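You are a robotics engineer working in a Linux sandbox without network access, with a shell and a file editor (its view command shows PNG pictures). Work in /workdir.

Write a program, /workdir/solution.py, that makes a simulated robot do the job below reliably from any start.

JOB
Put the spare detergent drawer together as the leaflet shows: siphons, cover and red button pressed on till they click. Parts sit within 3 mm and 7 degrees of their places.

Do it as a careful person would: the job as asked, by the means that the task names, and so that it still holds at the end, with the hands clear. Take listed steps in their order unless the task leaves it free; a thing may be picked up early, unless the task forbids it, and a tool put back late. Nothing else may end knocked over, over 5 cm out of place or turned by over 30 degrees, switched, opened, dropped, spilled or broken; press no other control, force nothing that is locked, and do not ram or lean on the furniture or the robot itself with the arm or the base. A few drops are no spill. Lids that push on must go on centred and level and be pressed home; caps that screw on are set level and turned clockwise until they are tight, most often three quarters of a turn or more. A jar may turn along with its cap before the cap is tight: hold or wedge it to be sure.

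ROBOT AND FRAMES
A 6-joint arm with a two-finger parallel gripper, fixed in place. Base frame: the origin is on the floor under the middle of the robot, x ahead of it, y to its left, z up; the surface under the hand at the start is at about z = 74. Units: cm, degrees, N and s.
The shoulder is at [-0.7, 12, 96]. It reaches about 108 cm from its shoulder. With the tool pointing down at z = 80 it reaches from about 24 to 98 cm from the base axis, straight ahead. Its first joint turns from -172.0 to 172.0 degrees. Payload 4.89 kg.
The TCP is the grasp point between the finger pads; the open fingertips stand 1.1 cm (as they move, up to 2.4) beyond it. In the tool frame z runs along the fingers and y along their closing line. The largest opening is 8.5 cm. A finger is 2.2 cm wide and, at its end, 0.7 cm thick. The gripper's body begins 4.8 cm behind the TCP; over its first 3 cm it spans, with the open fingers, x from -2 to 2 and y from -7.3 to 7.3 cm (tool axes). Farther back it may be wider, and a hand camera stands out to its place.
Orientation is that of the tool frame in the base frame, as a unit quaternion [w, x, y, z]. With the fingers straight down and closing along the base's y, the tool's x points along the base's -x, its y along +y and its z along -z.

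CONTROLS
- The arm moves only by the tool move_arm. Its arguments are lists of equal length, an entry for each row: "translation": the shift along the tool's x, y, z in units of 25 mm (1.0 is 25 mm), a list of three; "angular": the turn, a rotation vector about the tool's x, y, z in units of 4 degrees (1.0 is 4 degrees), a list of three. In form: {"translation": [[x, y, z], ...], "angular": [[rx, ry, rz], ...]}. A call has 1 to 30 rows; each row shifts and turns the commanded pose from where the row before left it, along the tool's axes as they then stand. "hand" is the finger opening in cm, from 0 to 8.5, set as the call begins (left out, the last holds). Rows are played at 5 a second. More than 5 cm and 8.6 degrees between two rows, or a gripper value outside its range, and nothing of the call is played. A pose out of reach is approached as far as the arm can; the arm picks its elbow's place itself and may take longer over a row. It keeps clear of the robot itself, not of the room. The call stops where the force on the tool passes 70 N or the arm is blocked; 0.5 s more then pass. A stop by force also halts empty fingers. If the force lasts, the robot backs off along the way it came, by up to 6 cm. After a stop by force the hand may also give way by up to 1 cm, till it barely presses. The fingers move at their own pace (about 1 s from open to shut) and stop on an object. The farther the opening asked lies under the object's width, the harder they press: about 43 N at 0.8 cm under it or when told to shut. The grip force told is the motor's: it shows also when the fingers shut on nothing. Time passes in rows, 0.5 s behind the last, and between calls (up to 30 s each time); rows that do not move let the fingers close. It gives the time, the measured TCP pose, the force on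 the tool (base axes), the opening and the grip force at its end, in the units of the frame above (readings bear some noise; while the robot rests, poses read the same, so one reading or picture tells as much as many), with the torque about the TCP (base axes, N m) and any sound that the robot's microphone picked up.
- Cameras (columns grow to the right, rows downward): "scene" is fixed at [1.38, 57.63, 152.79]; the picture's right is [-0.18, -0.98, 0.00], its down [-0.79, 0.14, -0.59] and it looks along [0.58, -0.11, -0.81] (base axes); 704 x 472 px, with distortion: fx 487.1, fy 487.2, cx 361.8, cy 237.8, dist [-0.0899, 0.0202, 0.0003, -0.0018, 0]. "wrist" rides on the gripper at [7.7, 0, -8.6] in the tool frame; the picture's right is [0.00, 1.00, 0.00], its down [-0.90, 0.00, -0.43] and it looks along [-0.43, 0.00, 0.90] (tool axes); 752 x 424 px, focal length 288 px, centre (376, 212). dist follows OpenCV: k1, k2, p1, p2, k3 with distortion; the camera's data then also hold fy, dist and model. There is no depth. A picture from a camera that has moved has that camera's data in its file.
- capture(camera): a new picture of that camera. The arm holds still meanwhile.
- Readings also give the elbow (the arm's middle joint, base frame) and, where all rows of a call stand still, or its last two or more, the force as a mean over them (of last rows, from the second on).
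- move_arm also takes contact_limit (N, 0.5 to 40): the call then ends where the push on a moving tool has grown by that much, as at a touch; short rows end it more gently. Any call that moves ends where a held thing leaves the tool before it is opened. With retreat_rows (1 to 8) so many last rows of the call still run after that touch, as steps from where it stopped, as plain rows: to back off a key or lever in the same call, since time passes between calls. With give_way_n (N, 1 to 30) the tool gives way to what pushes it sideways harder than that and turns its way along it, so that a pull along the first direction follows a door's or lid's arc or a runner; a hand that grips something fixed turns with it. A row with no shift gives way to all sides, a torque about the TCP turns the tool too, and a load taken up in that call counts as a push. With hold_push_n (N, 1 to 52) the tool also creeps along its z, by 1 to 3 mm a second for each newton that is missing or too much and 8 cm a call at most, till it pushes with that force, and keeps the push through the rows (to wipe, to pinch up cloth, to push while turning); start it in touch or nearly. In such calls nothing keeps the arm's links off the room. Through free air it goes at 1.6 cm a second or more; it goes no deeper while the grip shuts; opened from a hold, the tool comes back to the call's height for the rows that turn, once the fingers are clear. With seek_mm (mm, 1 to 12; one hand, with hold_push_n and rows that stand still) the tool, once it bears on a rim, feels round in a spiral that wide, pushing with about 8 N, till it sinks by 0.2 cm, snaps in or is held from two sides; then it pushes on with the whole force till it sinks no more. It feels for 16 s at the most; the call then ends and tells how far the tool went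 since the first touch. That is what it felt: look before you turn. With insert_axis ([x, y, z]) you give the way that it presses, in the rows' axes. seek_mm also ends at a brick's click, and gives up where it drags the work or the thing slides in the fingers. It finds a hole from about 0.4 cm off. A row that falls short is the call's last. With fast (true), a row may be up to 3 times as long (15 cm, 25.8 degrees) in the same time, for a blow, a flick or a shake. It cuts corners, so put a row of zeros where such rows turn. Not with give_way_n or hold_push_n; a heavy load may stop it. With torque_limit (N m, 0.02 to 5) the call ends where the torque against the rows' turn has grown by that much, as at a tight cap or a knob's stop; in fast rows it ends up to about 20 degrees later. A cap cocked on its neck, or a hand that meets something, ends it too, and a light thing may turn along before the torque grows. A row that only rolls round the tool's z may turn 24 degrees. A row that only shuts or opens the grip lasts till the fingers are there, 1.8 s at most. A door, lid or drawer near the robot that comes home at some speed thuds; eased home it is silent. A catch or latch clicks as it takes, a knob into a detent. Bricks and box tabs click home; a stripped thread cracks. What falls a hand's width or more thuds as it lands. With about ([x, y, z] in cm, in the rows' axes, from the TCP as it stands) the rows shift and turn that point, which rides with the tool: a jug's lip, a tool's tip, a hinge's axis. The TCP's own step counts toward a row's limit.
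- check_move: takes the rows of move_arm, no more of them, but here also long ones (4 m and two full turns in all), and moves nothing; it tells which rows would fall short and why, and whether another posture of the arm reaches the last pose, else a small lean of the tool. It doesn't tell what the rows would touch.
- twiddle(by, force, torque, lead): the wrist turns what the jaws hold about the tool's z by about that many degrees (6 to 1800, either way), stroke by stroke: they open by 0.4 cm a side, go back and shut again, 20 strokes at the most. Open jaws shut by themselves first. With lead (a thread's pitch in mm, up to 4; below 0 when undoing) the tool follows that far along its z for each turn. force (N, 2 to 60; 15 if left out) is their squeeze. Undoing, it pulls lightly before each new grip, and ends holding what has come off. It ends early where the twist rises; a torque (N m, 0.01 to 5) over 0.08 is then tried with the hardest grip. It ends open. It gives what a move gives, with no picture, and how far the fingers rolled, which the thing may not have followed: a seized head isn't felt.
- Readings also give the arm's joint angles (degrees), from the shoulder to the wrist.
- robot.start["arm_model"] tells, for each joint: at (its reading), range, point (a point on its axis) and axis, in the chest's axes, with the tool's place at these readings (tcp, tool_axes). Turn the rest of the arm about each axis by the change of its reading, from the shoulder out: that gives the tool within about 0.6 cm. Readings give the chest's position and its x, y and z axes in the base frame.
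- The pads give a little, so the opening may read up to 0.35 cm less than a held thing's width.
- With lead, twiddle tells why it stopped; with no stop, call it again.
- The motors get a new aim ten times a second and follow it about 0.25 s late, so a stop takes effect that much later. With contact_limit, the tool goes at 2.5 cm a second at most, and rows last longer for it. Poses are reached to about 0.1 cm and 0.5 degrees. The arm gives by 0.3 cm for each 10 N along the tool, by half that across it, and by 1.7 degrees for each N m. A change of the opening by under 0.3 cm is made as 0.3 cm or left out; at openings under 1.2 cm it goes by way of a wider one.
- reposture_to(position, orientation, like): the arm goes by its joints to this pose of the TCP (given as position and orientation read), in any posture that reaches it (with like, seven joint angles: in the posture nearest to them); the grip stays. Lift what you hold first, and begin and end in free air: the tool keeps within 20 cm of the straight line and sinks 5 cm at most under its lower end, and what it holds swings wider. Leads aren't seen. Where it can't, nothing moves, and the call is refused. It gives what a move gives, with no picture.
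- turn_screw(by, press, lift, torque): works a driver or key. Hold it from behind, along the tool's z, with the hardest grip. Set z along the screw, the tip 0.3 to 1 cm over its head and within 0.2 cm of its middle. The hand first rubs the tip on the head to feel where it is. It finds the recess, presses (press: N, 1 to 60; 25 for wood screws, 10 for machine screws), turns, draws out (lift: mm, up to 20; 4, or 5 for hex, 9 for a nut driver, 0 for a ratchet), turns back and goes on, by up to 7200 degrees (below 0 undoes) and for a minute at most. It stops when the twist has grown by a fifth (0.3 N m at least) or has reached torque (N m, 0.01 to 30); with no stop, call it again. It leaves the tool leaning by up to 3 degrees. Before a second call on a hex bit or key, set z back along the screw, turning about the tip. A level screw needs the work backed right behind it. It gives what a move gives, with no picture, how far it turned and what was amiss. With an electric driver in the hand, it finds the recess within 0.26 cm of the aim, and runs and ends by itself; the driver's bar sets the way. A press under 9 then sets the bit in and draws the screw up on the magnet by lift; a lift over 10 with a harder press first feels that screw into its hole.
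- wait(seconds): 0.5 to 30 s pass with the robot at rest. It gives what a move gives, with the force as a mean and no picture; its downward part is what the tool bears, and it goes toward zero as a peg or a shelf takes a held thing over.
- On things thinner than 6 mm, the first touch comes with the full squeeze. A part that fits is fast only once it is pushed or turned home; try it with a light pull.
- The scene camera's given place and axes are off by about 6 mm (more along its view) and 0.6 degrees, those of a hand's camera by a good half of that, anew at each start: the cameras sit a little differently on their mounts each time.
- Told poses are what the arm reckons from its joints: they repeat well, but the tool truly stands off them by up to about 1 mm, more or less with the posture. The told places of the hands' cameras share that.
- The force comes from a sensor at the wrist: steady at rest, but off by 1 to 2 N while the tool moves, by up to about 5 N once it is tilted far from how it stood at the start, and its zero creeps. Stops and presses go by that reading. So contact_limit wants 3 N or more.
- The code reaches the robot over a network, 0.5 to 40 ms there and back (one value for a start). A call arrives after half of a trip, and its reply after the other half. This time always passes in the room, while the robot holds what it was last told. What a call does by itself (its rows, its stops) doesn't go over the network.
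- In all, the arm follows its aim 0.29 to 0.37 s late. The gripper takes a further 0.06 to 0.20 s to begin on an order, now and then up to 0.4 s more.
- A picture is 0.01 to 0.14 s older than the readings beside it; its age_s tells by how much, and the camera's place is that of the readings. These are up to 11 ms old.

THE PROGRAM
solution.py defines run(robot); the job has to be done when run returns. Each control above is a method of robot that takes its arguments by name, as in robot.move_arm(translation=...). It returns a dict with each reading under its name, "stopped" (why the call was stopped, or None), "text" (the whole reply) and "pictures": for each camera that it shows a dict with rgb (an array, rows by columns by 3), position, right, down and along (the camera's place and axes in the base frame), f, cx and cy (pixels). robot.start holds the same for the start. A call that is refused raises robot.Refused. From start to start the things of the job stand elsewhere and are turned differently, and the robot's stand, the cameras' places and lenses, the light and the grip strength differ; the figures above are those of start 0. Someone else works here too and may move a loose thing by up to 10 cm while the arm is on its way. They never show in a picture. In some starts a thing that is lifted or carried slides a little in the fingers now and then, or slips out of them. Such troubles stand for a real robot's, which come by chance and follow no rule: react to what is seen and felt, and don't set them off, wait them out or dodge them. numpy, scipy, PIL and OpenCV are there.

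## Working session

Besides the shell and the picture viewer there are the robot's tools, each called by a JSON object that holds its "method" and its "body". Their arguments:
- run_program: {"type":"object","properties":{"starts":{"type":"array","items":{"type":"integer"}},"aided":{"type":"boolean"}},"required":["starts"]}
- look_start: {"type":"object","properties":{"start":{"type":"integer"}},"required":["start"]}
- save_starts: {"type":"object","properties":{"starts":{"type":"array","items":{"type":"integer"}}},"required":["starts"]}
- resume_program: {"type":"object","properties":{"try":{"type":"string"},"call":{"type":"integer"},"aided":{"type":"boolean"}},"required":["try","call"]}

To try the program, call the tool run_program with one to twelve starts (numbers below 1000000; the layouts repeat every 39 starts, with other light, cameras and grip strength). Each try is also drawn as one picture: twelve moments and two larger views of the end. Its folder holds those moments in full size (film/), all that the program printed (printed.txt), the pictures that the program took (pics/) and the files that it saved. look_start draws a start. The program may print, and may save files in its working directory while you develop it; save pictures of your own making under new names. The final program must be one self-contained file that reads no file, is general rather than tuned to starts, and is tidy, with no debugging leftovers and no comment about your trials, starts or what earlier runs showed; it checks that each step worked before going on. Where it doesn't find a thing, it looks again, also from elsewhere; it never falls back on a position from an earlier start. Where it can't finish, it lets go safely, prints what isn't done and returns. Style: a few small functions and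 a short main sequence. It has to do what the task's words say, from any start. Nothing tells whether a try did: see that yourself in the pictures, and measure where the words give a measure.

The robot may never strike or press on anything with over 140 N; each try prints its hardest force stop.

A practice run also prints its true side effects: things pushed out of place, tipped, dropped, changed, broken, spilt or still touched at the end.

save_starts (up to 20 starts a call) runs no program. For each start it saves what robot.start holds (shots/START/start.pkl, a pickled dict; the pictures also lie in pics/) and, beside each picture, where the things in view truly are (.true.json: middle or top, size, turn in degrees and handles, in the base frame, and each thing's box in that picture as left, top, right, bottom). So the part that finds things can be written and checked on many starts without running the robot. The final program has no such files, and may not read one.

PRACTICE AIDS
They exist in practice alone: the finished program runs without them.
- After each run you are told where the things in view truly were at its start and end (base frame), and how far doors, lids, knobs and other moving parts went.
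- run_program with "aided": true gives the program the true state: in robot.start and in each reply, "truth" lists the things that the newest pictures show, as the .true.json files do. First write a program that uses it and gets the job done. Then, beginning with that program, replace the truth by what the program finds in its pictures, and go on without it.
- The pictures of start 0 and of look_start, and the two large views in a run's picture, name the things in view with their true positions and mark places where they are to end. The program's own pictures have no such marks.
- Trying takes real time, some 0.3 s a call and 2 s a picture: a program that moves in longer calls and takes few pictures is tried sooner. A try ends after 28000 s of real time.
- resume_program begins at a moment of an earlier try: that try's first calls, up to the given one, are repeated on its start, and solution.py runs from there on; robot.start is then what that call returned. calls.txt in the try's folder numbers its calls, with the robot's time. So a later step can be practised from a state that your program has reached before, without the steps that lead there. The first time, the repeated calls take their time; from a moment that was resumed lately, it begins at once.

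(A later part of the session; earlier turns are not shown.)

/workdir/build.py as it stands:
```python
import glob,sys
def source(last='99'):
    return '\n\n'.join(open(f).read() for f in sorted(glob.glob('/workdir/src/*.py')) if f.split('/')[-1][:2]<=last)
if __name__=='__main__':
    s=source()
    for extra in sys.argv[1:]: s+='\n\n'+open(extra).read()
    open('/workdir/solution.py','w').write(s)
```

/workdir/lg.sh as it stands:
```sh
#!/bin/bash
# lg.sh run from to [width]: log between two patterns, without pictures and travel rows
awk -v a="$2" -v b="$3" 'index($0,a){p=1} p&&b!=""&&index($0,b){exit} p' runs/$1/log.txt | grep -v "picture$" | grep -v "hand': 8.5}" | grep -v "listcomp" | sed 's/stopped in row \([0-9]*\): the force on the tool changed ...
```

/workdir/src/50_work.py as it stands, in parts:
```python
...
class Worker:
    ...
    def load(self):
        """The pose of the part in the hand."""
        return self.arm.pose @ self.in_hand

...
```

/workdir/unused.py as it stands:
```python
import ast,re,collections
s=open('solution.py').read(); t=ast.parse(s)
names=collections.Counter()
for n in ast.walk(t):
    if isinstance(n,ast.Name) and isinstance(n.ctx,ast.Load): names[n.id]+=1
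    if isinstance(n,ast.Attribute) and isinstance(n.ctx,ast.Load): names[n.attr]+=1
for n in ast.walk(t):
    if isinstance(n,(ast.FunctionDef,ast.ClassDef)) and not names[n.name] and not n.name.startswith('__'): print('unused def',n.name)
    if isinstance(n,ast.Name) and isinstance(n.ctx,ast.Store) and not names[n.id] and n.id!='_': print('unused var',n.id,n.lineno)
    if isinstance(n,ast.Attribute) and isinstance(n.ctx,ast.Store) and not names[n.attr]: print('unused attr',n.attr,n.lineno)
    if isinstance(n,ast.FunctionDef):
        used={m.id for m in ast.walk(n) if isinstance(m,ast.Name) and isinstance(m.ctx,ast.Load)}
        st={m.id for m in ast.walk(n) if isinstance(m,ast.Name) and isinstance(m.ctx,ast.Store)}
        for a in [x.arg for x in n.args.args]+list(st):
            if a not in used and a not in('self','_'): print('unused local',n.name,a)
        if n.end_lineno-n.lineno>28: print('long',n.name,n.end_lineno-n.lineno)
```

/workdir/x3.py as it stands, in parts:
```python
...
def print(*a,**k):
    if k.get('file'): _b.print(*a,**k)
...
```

{"method": "run_program", "body": {"starts": [42,43,44,47,48,50,52,53,54,55,57,60], "aided": true}}

```text
start 42: the program ran to its end; ended at 751 s after 345 calls; force stops 0; side effects: none; picture: runs/021_start42/film.png
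truly, at the start (base frame, cm): teal liquid gate middle [56.6, 57.3, 78.0], turned -45.0 degrees; grey powder grille middle [82.1, 12.8, 78.0], turned -45.0 degrees; yellow gel insert middle [64.8, 51.4, 78.0], turned 82.0 degrees; drawer front panel middle [43.1, 36.1, 78.0], turned 87.0 degrees; blue siphon middle [62.7, 43.5, 76.0], turned -77.0 degrees; green siphon middle [76.4, 14.9, 76.0], turned -56.0 degrees; pale blue siphon cover middle [83.8, 26.5, 76.3], turned -45.0 degrees; red release button middle [87.0, 15.3, 76.3], turned 49.0 degrees
truly, at the end (base frame, cm): teal liquid gate middle [70.2, 41.1, 78.4], turned -45.0 degrees; grey powder grille middle [76.3, 38.0, 78.4], turned -45.0 degrees; yellow gel insert middle [63.1, 34.1, 78.4], turned 135.0 degrees; drawer front panel middle [63.5, 29.5, 78.5], turned -45.0 degrees; blue siphon middle [68.1, 30.0, 77.5], turned -58.0 degrees; green siphon middle [72.4, 34.3, 77.5], turned -167.0 degrees; pale blue siphon cover middle [70.3, 32.1, 80.4], turned -45.0 degrees; red release button middle [74.3, 45.2, 79.3], turned 135.0 degrees; detergent drawer tub middle [70.6, 36.7, 77.4], turned -45.0 degrees; drawer work board middle [68.9, 35.0, 75.1], turned -45.0 degrees; drawer leaflet middle [86.7, 54.9, 87.3], turned -41.0 degrees
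green siphon: stopped in row 5: the held thing left the tool; the commanded pose is now the measured one; trying again
front panel: stopped in row 5: the held thing left the tool; the commanded pose is now the measured one; trying again
The drawer is put together.

start 43: the program ran to its end; ended at 832 s after 385 calls; force stops 0; side effects: none; picture: runs/021_start43/film.png
truly, at the start (base frame, cm): teal liquid gate middle [49.6, 71.5, 78.0], turned -45.0 degrees; grey powder grille middle [75.0, 26.9, 78.0], turned -45.0 degrees; yellow gel insert middle [54.9, 60.9, 78.0], turned -19.0 degrees; drawer front panel middle [32.1, 52.1, 75.2], turned -38.0 degrees; blue siphon middle [51.8, 55.4, 76.0], turned -130.0 degrees; green siphon middle [67.2, 29.1, 76.0], turned 122.0 degrees; pale blue siphon cover middle [75.9, 39.0, 76.3], turned -154.0 degrees; red release button middle [68.4, 34.8, 76.3], turned -171.0 degrees
truly, at the end (base frame, cm): teal liquid gate middle [63.2, 55.2, 78.4], turned -45.0 degrees; grey powder grille middle [69.2, 52.1, 78.4], turned -45.0 degrees; yellow gel insert middle [56.1, 48.3, 78.4], turned -45.0 degrees; drawer front panel middle [56.4, 43.6, 78.5], turned -45.0 degrees; blue siphon middle [61.1, 44.1, 77.5], turned -164.0 degrees; green siphon middle [65.4, 48.4, 77.5], turned -14.0 degrees; pale blue siphon cover middle [63.3, 46.2, 80.4], turned 135.0 degrees; red release button middle [67.3, 59.3, 79.3], turned 135.0 degrees; detergent drawer tub middle [63.6, 50.8, 77.4], turned -45.0 degrees; drawer work board middle [61.9, 49.1, 75.1], turned -45.0 degrees; drawer leaflet middle [77.5, 73.7, 87.3], turned -43.0 degrees
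siphon cover: the siphon cover has moved; trying again
The drawer is put together.

start 44: the program ran to its end; ended at 772 s after 357 calls; force stops 0; side effects: none; picture: runs/021_start44/film.png
truly, at the start (base frame, cm): teal liquid gate middle [42.5, 71.5, 78.0], turned -45.0 degrees; grey powder grille middle [67.9, 27.0, 78.0], turned -45.0 degrees; yellow gel insert middle [41.9, 63.2, 78.0], turned -59.0 degrees; drawer front panel middle [34.9, 57.6, 78.4], turned -45.0 degrees; blue siphon middle [53.5, 62.9, 76.0], turned 110.0 degrees; green siphon middle [52.6, 30.7, 75.5], turned -99.0 degrees; pale blue siphon cover middle [65.0, 39.6, 76.3], turned 151.0 degrees; red release button middle [76.1, 32.3, 76.3], turned 8.0 degrees; detergent drawer tub middle [56.5, 50.9, 77.4], turned -45.0 degrees; drawer work board middle [54.8, 49.2, 75.1], turned -45.0 degrees
truly, at the end (base frame, cm): teal liquid gate middle [56.1, 55.2, 78.4], turned -45.0 degrees; grey powder grille middle [62.1, 52.1, 78.4], turned -45.0 degrees; yellow gel insert middle [49.1, 48.3, 78.4], turned -45.0 degrees; drawer front panel middle [49.3, 43.6, 78.5], turned -45.0 degrees; blue siphon middle [54.0, 44.1, 77.5], turned -174.0 degrees; green siphon middle [58.3, 48.4, 77.5], turned 14.0 degrees; pale blue siphon cover middle [56.2, 46.2, 80.4], turned 135.0 degrees; red release button middle [60.2, 59.3, 79.3], turned -45.0 degrees; detergent drawer tub middle [56.5, 50.8, 77.4], turned -45.0 degrees; drawer work board middle [54.8, 49.2, 75.1], turned -45.0 degrees; drawer leaflet middle [75.1, 66.9, 87.3], turned -49.0 degrees
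The drawer is put together.

start 47: the program ran to its end; ended at 829 s after 377 calls; force stops 0; side effects: none; picture: runs/021_start47/film.png
truly, at the start (base frame, cm): teal liquid gate middle [49.5, 64.4, 78.0], turned -45.0 degrees; grey powder grille middle [75.0, 19.9, 78.0], turned -45.0 degrees; yellow gel insert middle [48.3, 57.3, 78.0], turned 133.0 degrees; drawer front panel middle [36.6, 41.1, 75.2], turned 148.0 degrees; blue siphon middle [52.8, 52.6, 76.0], turned -76.0 degrees; green siphon middle [62.2, 18.4, 74.9], turned -8.0 degrees; pale blue siphon cover middle [79.7, 31.7, 76.3], turned -9.0 degrees; red release button middle [91.6, 29.8, 76.3], turned 157.0 degrees
truly, at the end (base frame, cm): teal liquid gate middle [63.1, 48.2, 78.4], turned -45.0 degrees; grey powder grille middle [69.2, 45.1, 78.4], turned -45.0 degrees; yellow gel insert middle [56.1, 41.3, 78.4], turned 135.0 degrees; drawer front panel middle [56.4, 36.6, 78.5], turned -45.0 degrees; blue siphon middle [61.1, 37.1, 77.5], turned 167.0 degrees; green siphon middle [65.4, 41.4, 77.5], turned 107.0 degrees; pale blue siphon cover middle [63.2, 39.3, 80.4], turned -45.0 degrees; red release button middle [67.2, 52.3, 79.3], turned 135.0 degrees; detergent drawer tub middle [63.6, 43.9, 77.4], turned -45.0 degrees; drawer work board middle [61.9, 42.1, 75.1], turned -45.0 degrees; drawer leaflet middle [80.0, 62.4, 87.3], turned -44.0 degrees
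The drawer is put together.

start 48: the program ran to its end; ended at 802 s after 375 calls; force stops 0; side effects: none; picture: runs/021_start48/film.png
truly, at the start (base frame, cm): teal liquid gate middle [49.6, 71.5, 78.0], turned -45.0 degrees; grey powder grille middle [75.0, 26.9, 78.0], turned -45.0 degrees; yellow gel insert middle [55.7, 62.1, 78.0], turned -87.0 degrees; drawer front panel middle [38.5, 47.5, 75.9], turned -6.0 degrees; blue siphon middle [47.5, 58.4, 76.0], turned 145.0 degrees; green siphon middle [68.1, 29.7, 76.0], turned -135.0 degrees; pale blue siphon cover middle [76.7, 40.7, 76.3], turned -45.0 degrees; red release button middle [82.4, 36.6, 76.3], turned -179.0 degrees
truly, at the end (base frame, cm): teal liquid gate middle [63.1, 55.3, 78.4], turned -45.0 degrees; grey powder grille middle [69.2, 52.1, 78.4], turned -45.0 degrees; yellow gel insert middle [56.1, 48.3, 78.4], turned -45.0 degrees; drawer front panel middle [56.3, 43.7, 78.5], turned -45.0 degrees; blue siphon middle [61.0, 44.1, 77.5], turned -165.0 degrees; green siphon middle [65.4, 48.4, 77.5], turned 15.0 degrees; pale blue siphon cover middle [63.2, 46.3, 80.4], turned -45.0 degrees; red release button middle [67.2, 59.3, 79.3], turned 135.0 degrees; detergent drawer tub middle [63.6, 50.9, 77.4], turned -45.0 degrees; drawer work board middle [61.9, 49.1, 75.1], turned -45.0 degrees; drawer leaflet middle [75.5, 73.5, 87.3], turned -50.0 degrees
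green siphon: stopped in row 19: the held thing left the tool; the commanded pose is now the measured one; trying again
blue siphon: stopped in row 4: the held thing left the tool; the commanded pose is now the measured one; trying again
red button: the red button has moved; trying again
The drawer is put together.

start 50: the program ran to its end; ended at 742 s after 341 calls; force stops 0; side effects: none; picture: runs/021_start50/film.png
truly, at the start (base frame, cm): teal liquid gate middle [49.6, 64.4, 78.0], turned -45.0 degrees; grey powder grille middle [75.0, 19.9, 78.0], turned -45.0 degrees; yellow gel insert middle [49.9, 52.5, 78.0], turned -174.0 degrees; drawer front panel middle [42.0, 50.5, 78.4], turned -45.0 degrees; blue siphon middle [53.8, 72.8, 74.9], turned 115.0 degrees; green siphon middle [66.1, 14.5, 74.9], turned -155.0 degrees; pale blue siphon cover middle [75.3, 36.0, 76.3], turned 130.0 degrees; red release button middle [88.0, 34.2, 76.3], turned 36.0 degrees; detergent drawer tub middle [63.6, 43.8, 77.4], turned -45.0 degrees; drawer work board middle [61.9, 42.1, 75.1], turned -45.0 degrees
truly, at the end (base frame, cm): teal liquid gate middle [63.2, 48.1, 78.4], turned -45.0 degrees; grey powder grille middle [69.2, 45.1, 78.4], turned -45.0 degrees; yellow gel insert middle [56.2, 41.2, 78.4], turned 135.0 degrees; drawer front panel middle [56.4, 36.6, 78.5], turned -45.0 degrees; blue siphon middle [61.1, 37.0, 77.5], turned -46.0 degrees; green siphon middle [65.4, 41.4, 77.5], turned -123.0 degrees; pale blue siphon cover middle [63.3, 39.2, 80.4], turned 135.0 degrees; red release button middle [67.3, 52.2, 79.3], turned 135.0 degrees; detergent drawer tub middle [63.6, 43.8, 77.4], turned -45.0 degrees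; drawer work board middle [61.9, 42.1, 75.1], turned -45.0 degrees; drawer leaflet middle [78.8, 62.4, 87.3], turned -46.0 degrees
blue siphon: stopped in row 5: the held thing left the tool; the commanded pose is now the measured one; trying again
siphon cover: stopped in row 6: the held thing left the tool; the commanded pose is now the measured one; trying again
The drawer is put together.

start 52: the program ran to its end; ended at 822 s after 375 calls; force stops 0; side effects: none; picture: runs/021_start52/film.png
truly, at the start (base frame, cm): teal liquid gate middle [56.6, 71.5, 78.0], turned -45.0 degrees; grey powder grille middle [82.1, 26.9, 78.0], turned -45.0 degrees; yellow gel insert middle [67.2, 63.6, 78.0], turned -152.0 degrees; drawer front panel middle [49.1, 57.6, 78.4], turned -45.0 degrees; blue siphon middle [57.7, 62.6, 76.0], turned -64.0 degrees; green siphon middle [61.8, 40.0, 76.0], turned -160.0 degrees; pale blue siphon cover middle [87.6, 41.5, 76.3], turned -45.0 degrees; red release button middle [92.7, 29.8, 76.3], turned -32.0 degrees
truly, at the end (base frame, cm): teal liquid gate middle [70.2, 55.2, 78.4], turned -45.0 degrees; grey powder grille middle [76.2, 52.2, 78.4], turned -45.0 degrees; yellow gel insert middle [63.2, 48.2, 78.4], turned 135.0 degrees; drawer front panel middle [63.5, 43.6, 78.5], turned -45.0 degrees; blue siphon middle [68.2, 44.1, 77.5], turned 60.0 degrees; green siphon middle [72.5, 48.4, 77.5], turned 180.0 degrees; pale blue siphon cover middle [70.4, 46.2, 80.4], turned -45.0 degrees; red release button middle [74.3, 59.3, 79.3], turned -45.0 degrees; detergent drawer tub middle [70.7, 50.8, 77.4], turned -45.0 degrees; drawer work board middle [68.9, 49.1, 75.1], turned -45.0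 degrees; drawer leaflet middle [80.8, 74.5, 87.3], turned -44.0 degrees
The drawer is put together.

start 53: the program ran to its end; ended at 787 s after 359 calls; force stops 0; side effects: none; picture: runs/021_start53/film.png
truly, at the start (base frame, cm): teal liquid gate middle [56.6, 57.3, 78.0], turned -45.0 degrees; grey powder grille middle [82.1, 12.8, 78.0], turned -45.0 degrees; yellow gel insert middle [64.1, 53.2, 78.0], turned -31.0 degrees; drawer front panel middle [44.8, 31.2, 75.3], turned 167.0 degrees; blue siphon middle [55.8, 48.0, 76.0], turned -143.0 degrees; green siphon middle [56.1, 22.1, 74.9], turned -89.0 degrees; pale blue siphon cover middle [89.3, 24.4, 76.3], turned -58.0 degrees; red release button middle [74.3, 21.7, 76.3], turned -126.0 degrees; detergent drawer tub middle [70.7, 36.7, 77.4], turned -45.0 degrees
truly, at the end (base frame, cm): teal liquid gate middle [70.2, 41.1, 78.4], turned -45.0 degrees; grey powder grille middle [76.2, 38.0, 78.4], turned -45.0 degrees; yellow gel insert middle [63.2, 34.1, 78.4], turned -45.0 degrees; drawer front panel middle [63.5, 29.5, 78.5], turned -45.0 degrees; blue siphon middle [68.2, 29.9, 77.5], turned 60.0 degrees; green siphon middle [72.5, 34.3, 77.5], turned 152.0 degrees; pale blue siphon cover middle [70.4, 32.1, 80.4], turned -45.0 degrees; red release button middle [74.3, 45.2, 79.3], turned -45.0 degrees; detergent drawer tub middle [70.7, 36.7, 77.4], turned -45.0 degrees; drawer work board middle [68.9, 35.0, 75.1], turned -45.0 degrees; drawer leaflet middle [90.6, 53.5, 87.3], turned -44.0 degrees
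The drawer is put together.

start 54: the program ran to its end; ended at 757 s after 346 calls; force stops 0; side effects: none; picture: runs/021_start54/film.png
truly, at the start (base frame, cm): teal liquid gate middle [46.0, 68.0, 78.0], turned -45.0 degrees; grey powder grille middle [71.5, 23.4, 78.0], turned -45.0 degrees; yellow gel insert middle [52.5, 58.9, 78.0], turned -54.0 degrees; drawer front panel middle [38.5, 54.1, 78.4], turned -45.0 degrees; blue siphon middle [72.1, 45.1, 76.0], turned -180.0 degrees; green siphon middle [59.8, 20.8, 74.9], turned -99.0 degrees; pale blue siphon cover middle [73.2, 37.2, 76.3], turned -45.0 degrees; red release button middle [84.1, 30.4, 76.3], turned -55.0 degrees; detergent drawer tub middle [60.0, 47.4, 77.4], turned -45.0 degrees; drawer work board middle [58.3, 45.6, 75.1], turned -45.0 degrees
truly, at the end (base frame, cm): teal liquid gate middle [59.7, 51.8, 78.4], turned -45.0 degrees; grey powder grille middle [65.7, 48.8, 78.4], turned -45.0 degrees; yellow gel insert middle [52.7, 44.8, 78.4], turned -45.0 degrees; drawer front panel middle [53.0, 40.2, 78.5], turned -45.0 degrees; blue siphon middle [57.7, 40.7, 77.5], turned -15.0 degrees; green siphon middle [62.0, 45.0, 77.5], turned -140.0 degrees; pale blue siphon cover middle [59.8, 42.8, 80.4], turned -45.0 degrees; red release button middle [63.8, 55.9, 79.3], turned -45.0 degrees; detergent drawer tub middle [60.2, 47.5, 77.4], turned -45.0 degrees; drawer work board middle [58.4, 45.7, 75.1], turned -45.0 degrees; drawer leaflet middle [78.0, 62.8, 87.3], turned -44.0 degrees
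green siphon: the fingers met something over the green siphon; trying again
The drawer is put together.

start 55: the program ran to its end; ended at 791 s after 356 calls; force stops 0; side effects: none; picture: runs/021_start55/film.png
truly, at the start (base frame, cm): teal liquid gate middle [56.6, 64.4, 78.0], turned -45.0 degrees; grey powder grille middle [82.1, 19.9, 78.0], turned -45.0 degrees; yellow gel insert middle [62.0, 56.8, 78.0], turned -33.0 degrees; drawer front panel middle [57.3, 38.5, 78.4], turned -37.0 degrees; blue siphon middle [61.0, 65.2, 76.0], turned 65.0 degrees; green siphon middle [67.9, 19.4, 74.9], turned -52.0 degrees; pale blue siphon cover middle [85.9, 36.6, 76.3], turned 40.0 degrees; red release button middle [93.9, 28.2, 76.3], turned 122.0 degrees
truly, at the end (base frame, cm): teal liquid gate middle [70.2, 48.1, 78.4], turned -45.0 degrees; grey powder grille middle [76.2, 45.1, 78.4], turned -45.0 degrees; yellow gel insert middle [63.3, 41.1, 78.4], turned -45.0 degrees; drawer front panel middle [63.5, 36.5, 78.5], turned -45.0 degrees; blue siphon middle [68.2, 37.0, 77.5], turned -118.0 degrees; green siphon middle [72.5, 41.3, 77.5], turned 59.0 degrees; pale blue siphon cover middle [70.3, 39.2, 80.4], turned 135.0 degrees; red release button middle [74.3, 52.2, 79.3], turned 135.0 degrees; detergent drawer tub middle [70.7, 43.8, 77.4], turned -45.0 degrees; drawer work board middle [68.9, 42.1, 75.1], turned -45.0 degrees; drawer leaflet middle [89.7, 60.6, 87.3], turned -41.0 degrees
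The drawer is put together.

start 57: the program ran to its end; ended at 836 s after 376 calls; force stops 0; side effects: none; picture: runs/021_start57/film.png
truly, at the start (base frame, cm): teal liquid gate middle [60.2, 60.9, 78.0], turned -45.0 degrees; grey powder grille middle [85.6, 16.3, 78.0], turned -45.0 degrees; yellow gel insert middle [66.5, 53.0, 78.0], turned -134.0 degrees; drawer front panel middle [42.2, 41.2, 75.8], turned -16.0 degrees; blue siphon middle [57.9, 49.7, 76.0], turned 146.0 degrees; green siphon middle [73.1, 17.0, 74.9], turned 58.0 degrees; pale blue siphon cover middle [87.3, 30.1, 76.3], turned -45.0 degrees; red release button middle [98.6, 20.9, 76.3], turned -66.0 degrees
truly, at the end (base frame, cm): teal liquid gate middle [73.8, 44.5, 78.4], turned -45.0 degrees; grey powder grille middle [79.7, 41.5, 78.4], turned -45.0 degrees; yellow gel insert middle [66.8, 37.5, 78.4], turned 135.0 degrees; drawer front panel middle [67.0, 33.0, 78.5], turned -45.0 degrees; blue siphon middle [71.7, 33.5, 77.5], turned 119.0 degrees; green siphon middle [76.0, 37.8, 77.5], turned -60.0 degrees; pale blue siphon cover middle [73.9, 35.6, 80.4], turned -45.0 degrees; red release button middle [77.8, 48.7, 79.3], turned -45.0 degrees; detergent drawer tub middle [74.2, 40.2, 77.4], turned -45.0 degrees; drawer work board middle [72.5, 38.5, 75.1], turned -45.0 degrees; drawer leaflet middle [84.3, 63.2, 87.3], turned -47.0 degrees
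The drawer is put together.

start 60: the program ran to its end; ended at 889 s after 416 calls; force stops 0; side effects: none; picture: runs/021_start60/film.png
truly, at the start (base frame, cm): teal liquid gate middle [46.0, 60.9, 78.0], turned -45.0 degrees; grey powder grille middle [71.5, 16.3, 78.0], turned -45.0 degrees; yellow gel insert middle [52.3, 55.2, 78.0], turned -45.0 degrees; drawer front panel middle [26.0, 45.3, 75.2], turned -43.0 degrees; blue siphon middle [47.7, 44.2, 76.0], turned 23.0 degrees; green siphon middle [52.1, 27.7, 76.0], turned -109.0 degrees; pale blue siphon cover middle [73.1, 27.3, 76.3], turned -28.0 degrees; red release button middle [85.9, 18.0, 75.0], turned -134.0 degrees; detergent drawer tub middle [60.1, 40.3, 77.4], turned -45.0 degrees; drawer work board middle [58.3, 38.5, 75.1], turned -45.0 degrees
truly, at the end (base frame, cm): teal liquid gate middle [59.6, 44.6, 78.4], turned -45.0 degrees; grey powder grille middle [65.6, 41.5, 78.4], turned -45.0 degrees; yellow gel insert middle [52.6, 37.6, 78.4], turned -45.0 degrees; drawer front panel middle [52.9, 33.0, 78.5], turned -45.0 degrees; blue siphon middle [57.6, 33.5, 77.5], turned -113.0 degrees; green siphon middle [61.9, 37.8, 77.5], turned -166.0 degrees; pale blue siphon cover middle [59.7, 35.6, 80.4], turned -45.0 degrees; red release button middle [63.7, 48.7, 79.3], turned 135.0 degrees; detergent drawer tub middle [60.1, 40.2, 77.4], turned -45.0 degrees; drawer work board middle [58.3, 38.5, 75.1], turned -45.0 degrees; drawer leaflet middle [74.8, 60.2, 87.3], turned -48.0 degrees
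siphon cover: the siphon cover has moved; trying again
The drawer is put together.
```

```bash
cd /workdir && python sm.py 021; ./lg.sh 021_start54 "INSTALL green" "INSTALL blue" 190 | head -40; ls start0/pics tmp | head -80
```

```text
021_start42 setup: green@28:Kd[41 DROP]KdKIp* blue@98:KdKIp* grey@148:KI cover@175:KIp* teal@203:KI red@233:KIp* front@265:K[278 DROP]KIs yello@310:KI end 345
021_start43 setup: green@28:KdKdKIp* blue@96:KdKdKIp* grey@163:KI cover@192:K[199 siphon cover has moved]KIp* teal@233:KI red@262:KIp* front@294:KdKI yello@348:KI end 385
021_start44 setup: green@28:KdKdKIp* blue@96:KdKdKIp* grey@167:KI cover@196:KIp* teal@225:KI red@255:KIp* front@288:KIs yello@320:KI end 357
021_start47 setup: green@28:KdKIp* blue@78:KdKdKIp* grey@148:KI cover@177:KIp* teal@204:KI red@232:KIp* front@266:KdKdKI yello@342:KI end 377
021_start48 setup: green@28:Kd[40 DROP]KdKIp* blue@90:Kd[103 DROP]KdKIp* grey@153:KI cover@180:KIp* teal@207:KI red@236:K[246 red button has moved]KIp* front@285:KdKIs yello@339:KI end 375
021_start50 setup: green@28:KdKIp* blue@77:Kd[91 DROP]KdKIp* grey@142:KI cover@172:K[183 DROP]KIp* teal@212:KI red@242:KIp* front@275:KI yello@305:KI end 341
021_start52 setup: green@28:KdKdKIp* blue@96:KdKIp* grey@145:KI cover@174:KdKIp* teal@222:KI red@251:KdKIp* front@306:KIs yello@338:KI end 375
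021_start53 setup: green@28:KdKIp* blue@78:KdKIp* grey@128:KI cover@156:KIp* teal@183:KI red@211:KIp* front@243:KdKdKIs yello@321:KI end 359
021_start54 setup: green@28:K[37 fingers met something over g]KdKIp* blue@88:KdKdKIp* grey@158:KI cover@188:KIp* teal@216:KI red@244:KIp* front@277:KI yello@308:KI end 346
021_start55 setup: green@28:KdKIp* blue@78:KdKdKIp* grey@148:KI cover@178:KIp* teal@207:KI red@235:KdKIp* front@288:KIs yello@319:KI end 356
021_start57 setup: green@28:KdKdKIp* blue@97:KdKIp* grey@147:KI cover@176:KIp* teal@205:KI red@233:KdKIp* front@286:KdKIs yello@339:KI end 376
021_start60 setup: green@28:KdKdKIp* blue@97:KdKIp* grey@149:KI cover@178:K[185 siphon cover has moved]KIp* teal@219:KI red@248:KdKdKIp* front@326:KdKIs yello@380:KI end 416
INSTALL green siphon
  locate green siphon 0.83 [ 18.49 -17.72  -0.16] tilt 87.0 yaw 139 vs truth [-0.1   0.03 -0.02] tilt 86
  plan green siphon None
  plan green siphon w2.0 open 2.7 lean 41->45 tip [ 0.   -0.04  1.86] side [0. 0. 1.] to [ 24.   -25.    -1.11]
PICK green siphon
   #33 t98 20r h2.7 -> [ 19.45 -16.67   9.39] tilt 41.2 F[-2. -0. -0.] gap 2.68/0  
   #34 t101 4r cl8 -> [ 19.44 -16.51   5.57] tilt 41.1 F[-2. -1. -0.] gap 2.68/0  
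  fit[pick] green siphon share 0.90 moved [-0.04  0.01 -0.08] [ 0.3 -0.1 -0. ] vs truth [-0.17 -0.02 -0.02] tilt 86
   #36 t102 4r {} -> [ 19.53 -16.67   5.19] tilt 41.1 F[-2. -1.  0.] gap 2.68/0  
   #37 t105 8r cl7 -> [ 19.56 -16.76   2.09] tilt 40.3 F[-3. -1.  1.] gap 2.68/0 touch r8
TROUBLE the fingers met something over the green siphon
   #38 t107 7r {} -> [ 19.43 -16.62  10.41] tilt 40.6 F[-2. -1. -1.] gap 2.68/0  
  locate green siphon 0.84 [ 18.5  -17.7   -0.17] tilt 86.5 yaw 139 vs truth [-0.08  0.03 -0.03] tilt 86
  plan green siphon None
  plan green siphon w2.0 open 3.4 lean 41->45 tip [0.   0.28 2.18] side [0. 0. 1.] to [ 24.   -25.    -1.11]
PICK green siphon
   #43 t127 20r h3.4 -> [ 19.7  -16.29   9.44] tilt 40.6 F[-2. -0.  0.] gap 3.40/0  
   #44 t130 4r cl8 -> [ 19.67 -16.39   5.95] tilt 41.3 F[-2. -0.  0.] gap 3.40/0  
  fit[pick] green siphon share 0.85 moved [-0.04  0.01 -0.09] [ 0.3 -0.1 -0. ] vs truth [-0.16 -0.02 -0.04] tilt 86
   #46 t131 4r {} -> [ 19.66 -16.4    5.35] tilt 41.3 F[-2. -1.  0.] gap 3.40/0  
   #47 t134 7r cl7 -> [ 19.72 -16.5    2.1 ] tilt 40.9 F[-3. -0. -1.] gap 3.40/0 touch r7
   #48 t135 1r h1.0 -> [ 19.65 -16.53   2.06] tilt 41.2 F[-3. -1.  2.] gap 1.93/32  
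   #49 t137 8r {} -> [ 19.69 -16.52  11.11] tilt 41.3 F[-2. -0. -1.] gap 1.93/32  
PUT_DOWN
   #50 t142 22r {} -> [ 22.5  -26.5   11.69] tilt 45.3 F[ 2.  0. -0.] gap 1.93/32  
   #51 t146 6r cl8 -> [ 22.47 -26.52   5.28] tilt 45.6 F[ 2. -0.  0.] gap 1.93/32  
  in hand [-0.37  0.   -0.06] [ 0.   0.8 -0. ] vs truth [ 0.01 -0.    0.08] tilt 1
   #53 t148 4r {} -> [ 22.49 -26.51   3.52] tilt 45.6 F[ 2. -0.  0.] gap 1.93/32  
   #54 t150 18r cl4 -> [ 22.46 -26.51   2.6 ] tilt 45.6 F[2. 0. 1.] gap 1.93/32 touch r9
LET_GO
   #55 t151 1r h2.63 -> [ 22.45 -26.52   2.6 ] tilt 45.6 F[2. 0. 0.] gap 2.64/0  
   #56 t153 5r {} -> [ 20.94 -28.04   3.79] tilt 45.6 F[ 3. -0. -0.] gap 2.64/0  
   #57 t155 6r {} -> [ 20.9  -28.04  10.33] tilt 45.6 F[ 2. -0. -0.] gap 2.64/0  
  locate green siphon 0.80 [ 23.97 -25.04   0.82] tilt 0.5 yaw 52 vs truth [-0.08 -0.02 -0.04] tilt 0
  plan green siphon w2.0 open 3.4 lean 0->0 tip [0.  0.  2.2] side [0. 0. 1.] to [3.04 0.81 0.6 ]
PICK green siphon
   #62 t171 25r h3.4 -> [ 23.92 -25.11   8.93] tilt 0.2 F[0. 0. 0.] gap 3.40/0  
   #63 t173 2r cl8 -> [ 24.   -25.02   7.49] tilt 0.2 F[-1. -0.  0.] gap 3.40/0  
  fit[pick] green siphon share 0.85 moved [ 0.05  0.03 -0.03] [ 0.2 -0.4  0. ] vs truth [-0.04  0.02 -0.07] tilt 0
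   #65 t174 4r {} -> [ 23.91 -25.07   7.01] tilt 0.1 F[0. 1. 0.] gap 3.40/0  
start0/pics:
000_scene.json
000_scene.png
000_wrist.json
000_wrist.png

tmp:
B.pkl
a.png
b.png
c.png
cal.pkl
cal15.pkl
cal15b.pkl
cal2.pkl
e1.py
e2.py
e3.py
o.txt
r1.txt
s1.txt
s2.txt
src_018
src_020
src_v1
t30.pkl
```

View /workdir/runs/021_start54/film.png

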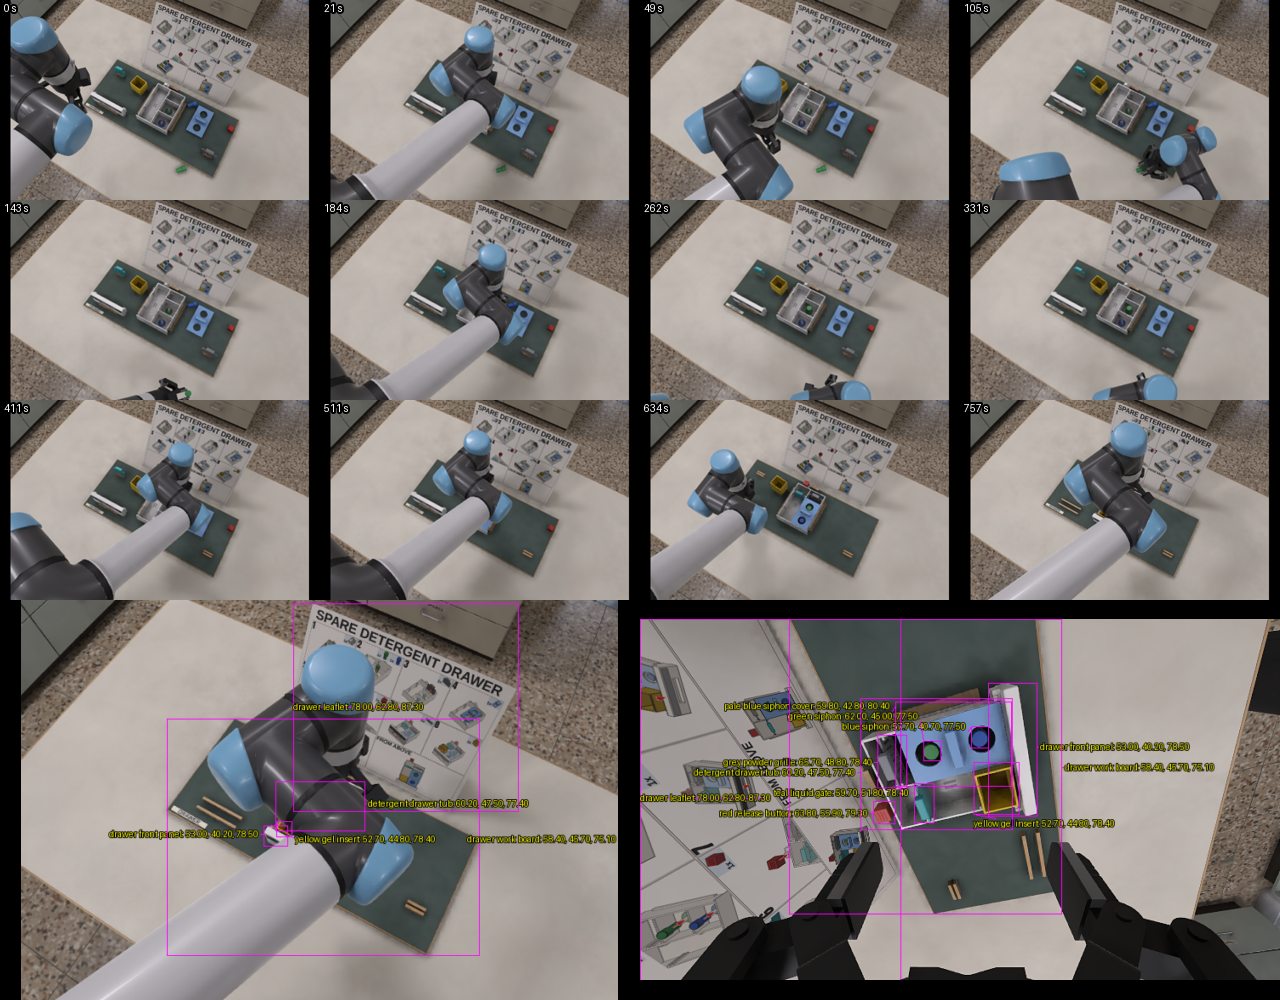

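```bash
cd /workdir && python - <<'EOF'
import pickle,glob,numpy as np
last=None
for f in sorted(glob.glob('runs/021_start54/v*.pkl')):
    d=pickle.load(open(f,'rb')); t=d['truth'].get('detergent drawer tub')
    if t and (last is None or np.abs(np.array(t['centre'])-last).max()>0.015): print(f,t['centre'],t['yaw']); last=np.array(t['centre'])
EOF
./lg.sh 021_start54 "INSTALL blue" "PUT_DOWN" 190 | head -30
```

```text
runs/021_start54/v004.pkl [60.0, 47.4, 77.4] -45.0
runs/021_start54/v024.pkl [60.1, 47.4, 77.4] -45.0
runs/021_start54/v279.pkl [60.2, 47.4, 77.4] -45.0
runs/021_start54/v303.pkl [60.2, 47.5, 77.4] -45.0
INSTALL blue siphon
   #89 t214 2r {} -> [ 3.02  0.82 10.28] tilt 0.3 F[-0. -0. -1.] gap 0.00/29  
  locate blue siphon 0.84 [10.29  8.16  0.94] tilt 86.6 yaw 134 vs truth [-0.15 -0.05 -0.03] tilt 86
  plan blue siphon None
  plan blue siphon None
  plan blue siphon None
  plan blue siphon w1.6 open 3.0 lean 11->11 tip [ 0.   -0.43  0.88] side [0. 0. 1.] to [ 22.13 -25.5   -0.27]
  plan blue siphon None
  plan blue siphon w2.0 open 3.4 lean 41->45 tip [ 0.   -0.07  2.25] side [-0. -0.  1.] to [ 24.   -25.    -1.11]
PICK blue siphon
   #94 t245 10r h3.0 -> [9.96 7.73 9.18] tilt 11.0 F[-1.  0.  0.] gap 3.00/0  
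   #95 t247 3r cl8 -> [9.88 7.83 6.82] tilt 11.0 F[-1.  0.  1.] gap 3.00/0  
  fit[pick] blue siphon share 0.82 moved [-0.02 -0.   -0.01] [ 0.1 -0.1 -0. ] vs truth [-0.15 -0.07 -0.04] tilt 86
   #97 t249 4r {} -> [9.93 7.73 6.32] tilt 11.0 F[-1.  0.  0.] gap 3.00/0  
   #98 t251 8r cl7 -> [9.9  7.72 2.81] tilt 11.0 F[-0.  0.  1.] gap 3.00/0  
   #99 t253 1r h0.60 -> [9.61 8.16 2.9 ] tilt 10.6 F[ 4. 15.  0.] gap 1.59/32  
   #100 t255 7r {} -> [ 9.83  7.84 10.57] tilt 11.0 F[-1. -0. -0.] gap 1.59/32  
```

```bash
cd /workdir && python build.py && python unused.py; rm -rf tmp/src_021; cp -r src tmp/src_021; wc -l solution.py; grep -n "#" solution.py | grep -v "^[0-9]*:# ------" | cut -c1-150; grep -n "open(\|pickle\|truth\|import " solution.py; sed -n 1,20p solution.py; tail -22 solution.py; md5sum solution.py
```

```text
unused def run
1704 solution.py
82:# Samples on a shape's edges: place, direction, outward normal, whether the edge is an outline, and the sample's number.
206:# The tub's frame: x to its right, y to its back, z up from the board.
255:# The hand, in the tool's frame.
297:# Ranges of hue (degrees), saturation and value, once the table top is made neutral.
609:# A place to hold a part: its middle, the closing line, the width, how far the fingertips may
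610:# pass the middle (best first), and a cost for using it.
1090:# Where a part lies, how to take it (the tool's pose in the part's frame, the width held, the opening
1091:# to come with, and the side to come from, in the part's axes) and where to put it.
1446:# How a held part may have moved between the pads since it was taken (across, along the closing line, up): hardly,
1447:# straight down or anyhow. With each, how many pixels to search and how much better the picture must then agree.
6:import functools
7:import itertools
8:import re
9:from collections import namedtuple
11:import cv2
12:import numpy as np
13:from scipy.optimize import least_squares
14:from scipy.spatial.transform import Rotation
"""Puts the spare detergent drawer together in the leaflet's order.

The tub and the parts are found by fitting their shapes to the hand camera's pictures. Each part is stood up if it
lies, lined up over its seat by a picture that shows both, lowered by feel and, if it snaps on, pressed till it clicks.
"""
import functools
import itertools
import re
from collections import namedtuple

import cv2
import numpy as np
from scipy.optimize import least_squares
from scipy.spatial.transform import Rotation

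X, Y, Z = np.eye(3)


# ---------------------------------------------------------------- geometry

    if worker.held and worker.gripping:
        worker.arm.slide(-(worker.bench.headroom(worker.held.shape, worker.load) + 0.6) * Z, 0.3, contact_limit=4)
        let_go(worker)
    worker.rise()
    worker.arm.slide(8 * Z, hand=WIDE_OPEN)


def run(robot):
    worker = set_up(Arm(robot))
    if worker is None:
        print("Not done: the tub was not found, so no part has been put in.")
        return
    for part in PARTS:
        if not install(worker, part):
            break
    for step in (check, recover, withdraw):
        try:
            step(worker)
        except Trouble as trouble:
            print(f"At the end: {trouble}.")
    missing = [part.name for part in PARTS if part not in worker.done]
    print(f"Not done: {', '.join(missing)}." if missing else "The drawer is put together.")
f53baa4a5d16ba170409761e3067f37f  solution.py
```

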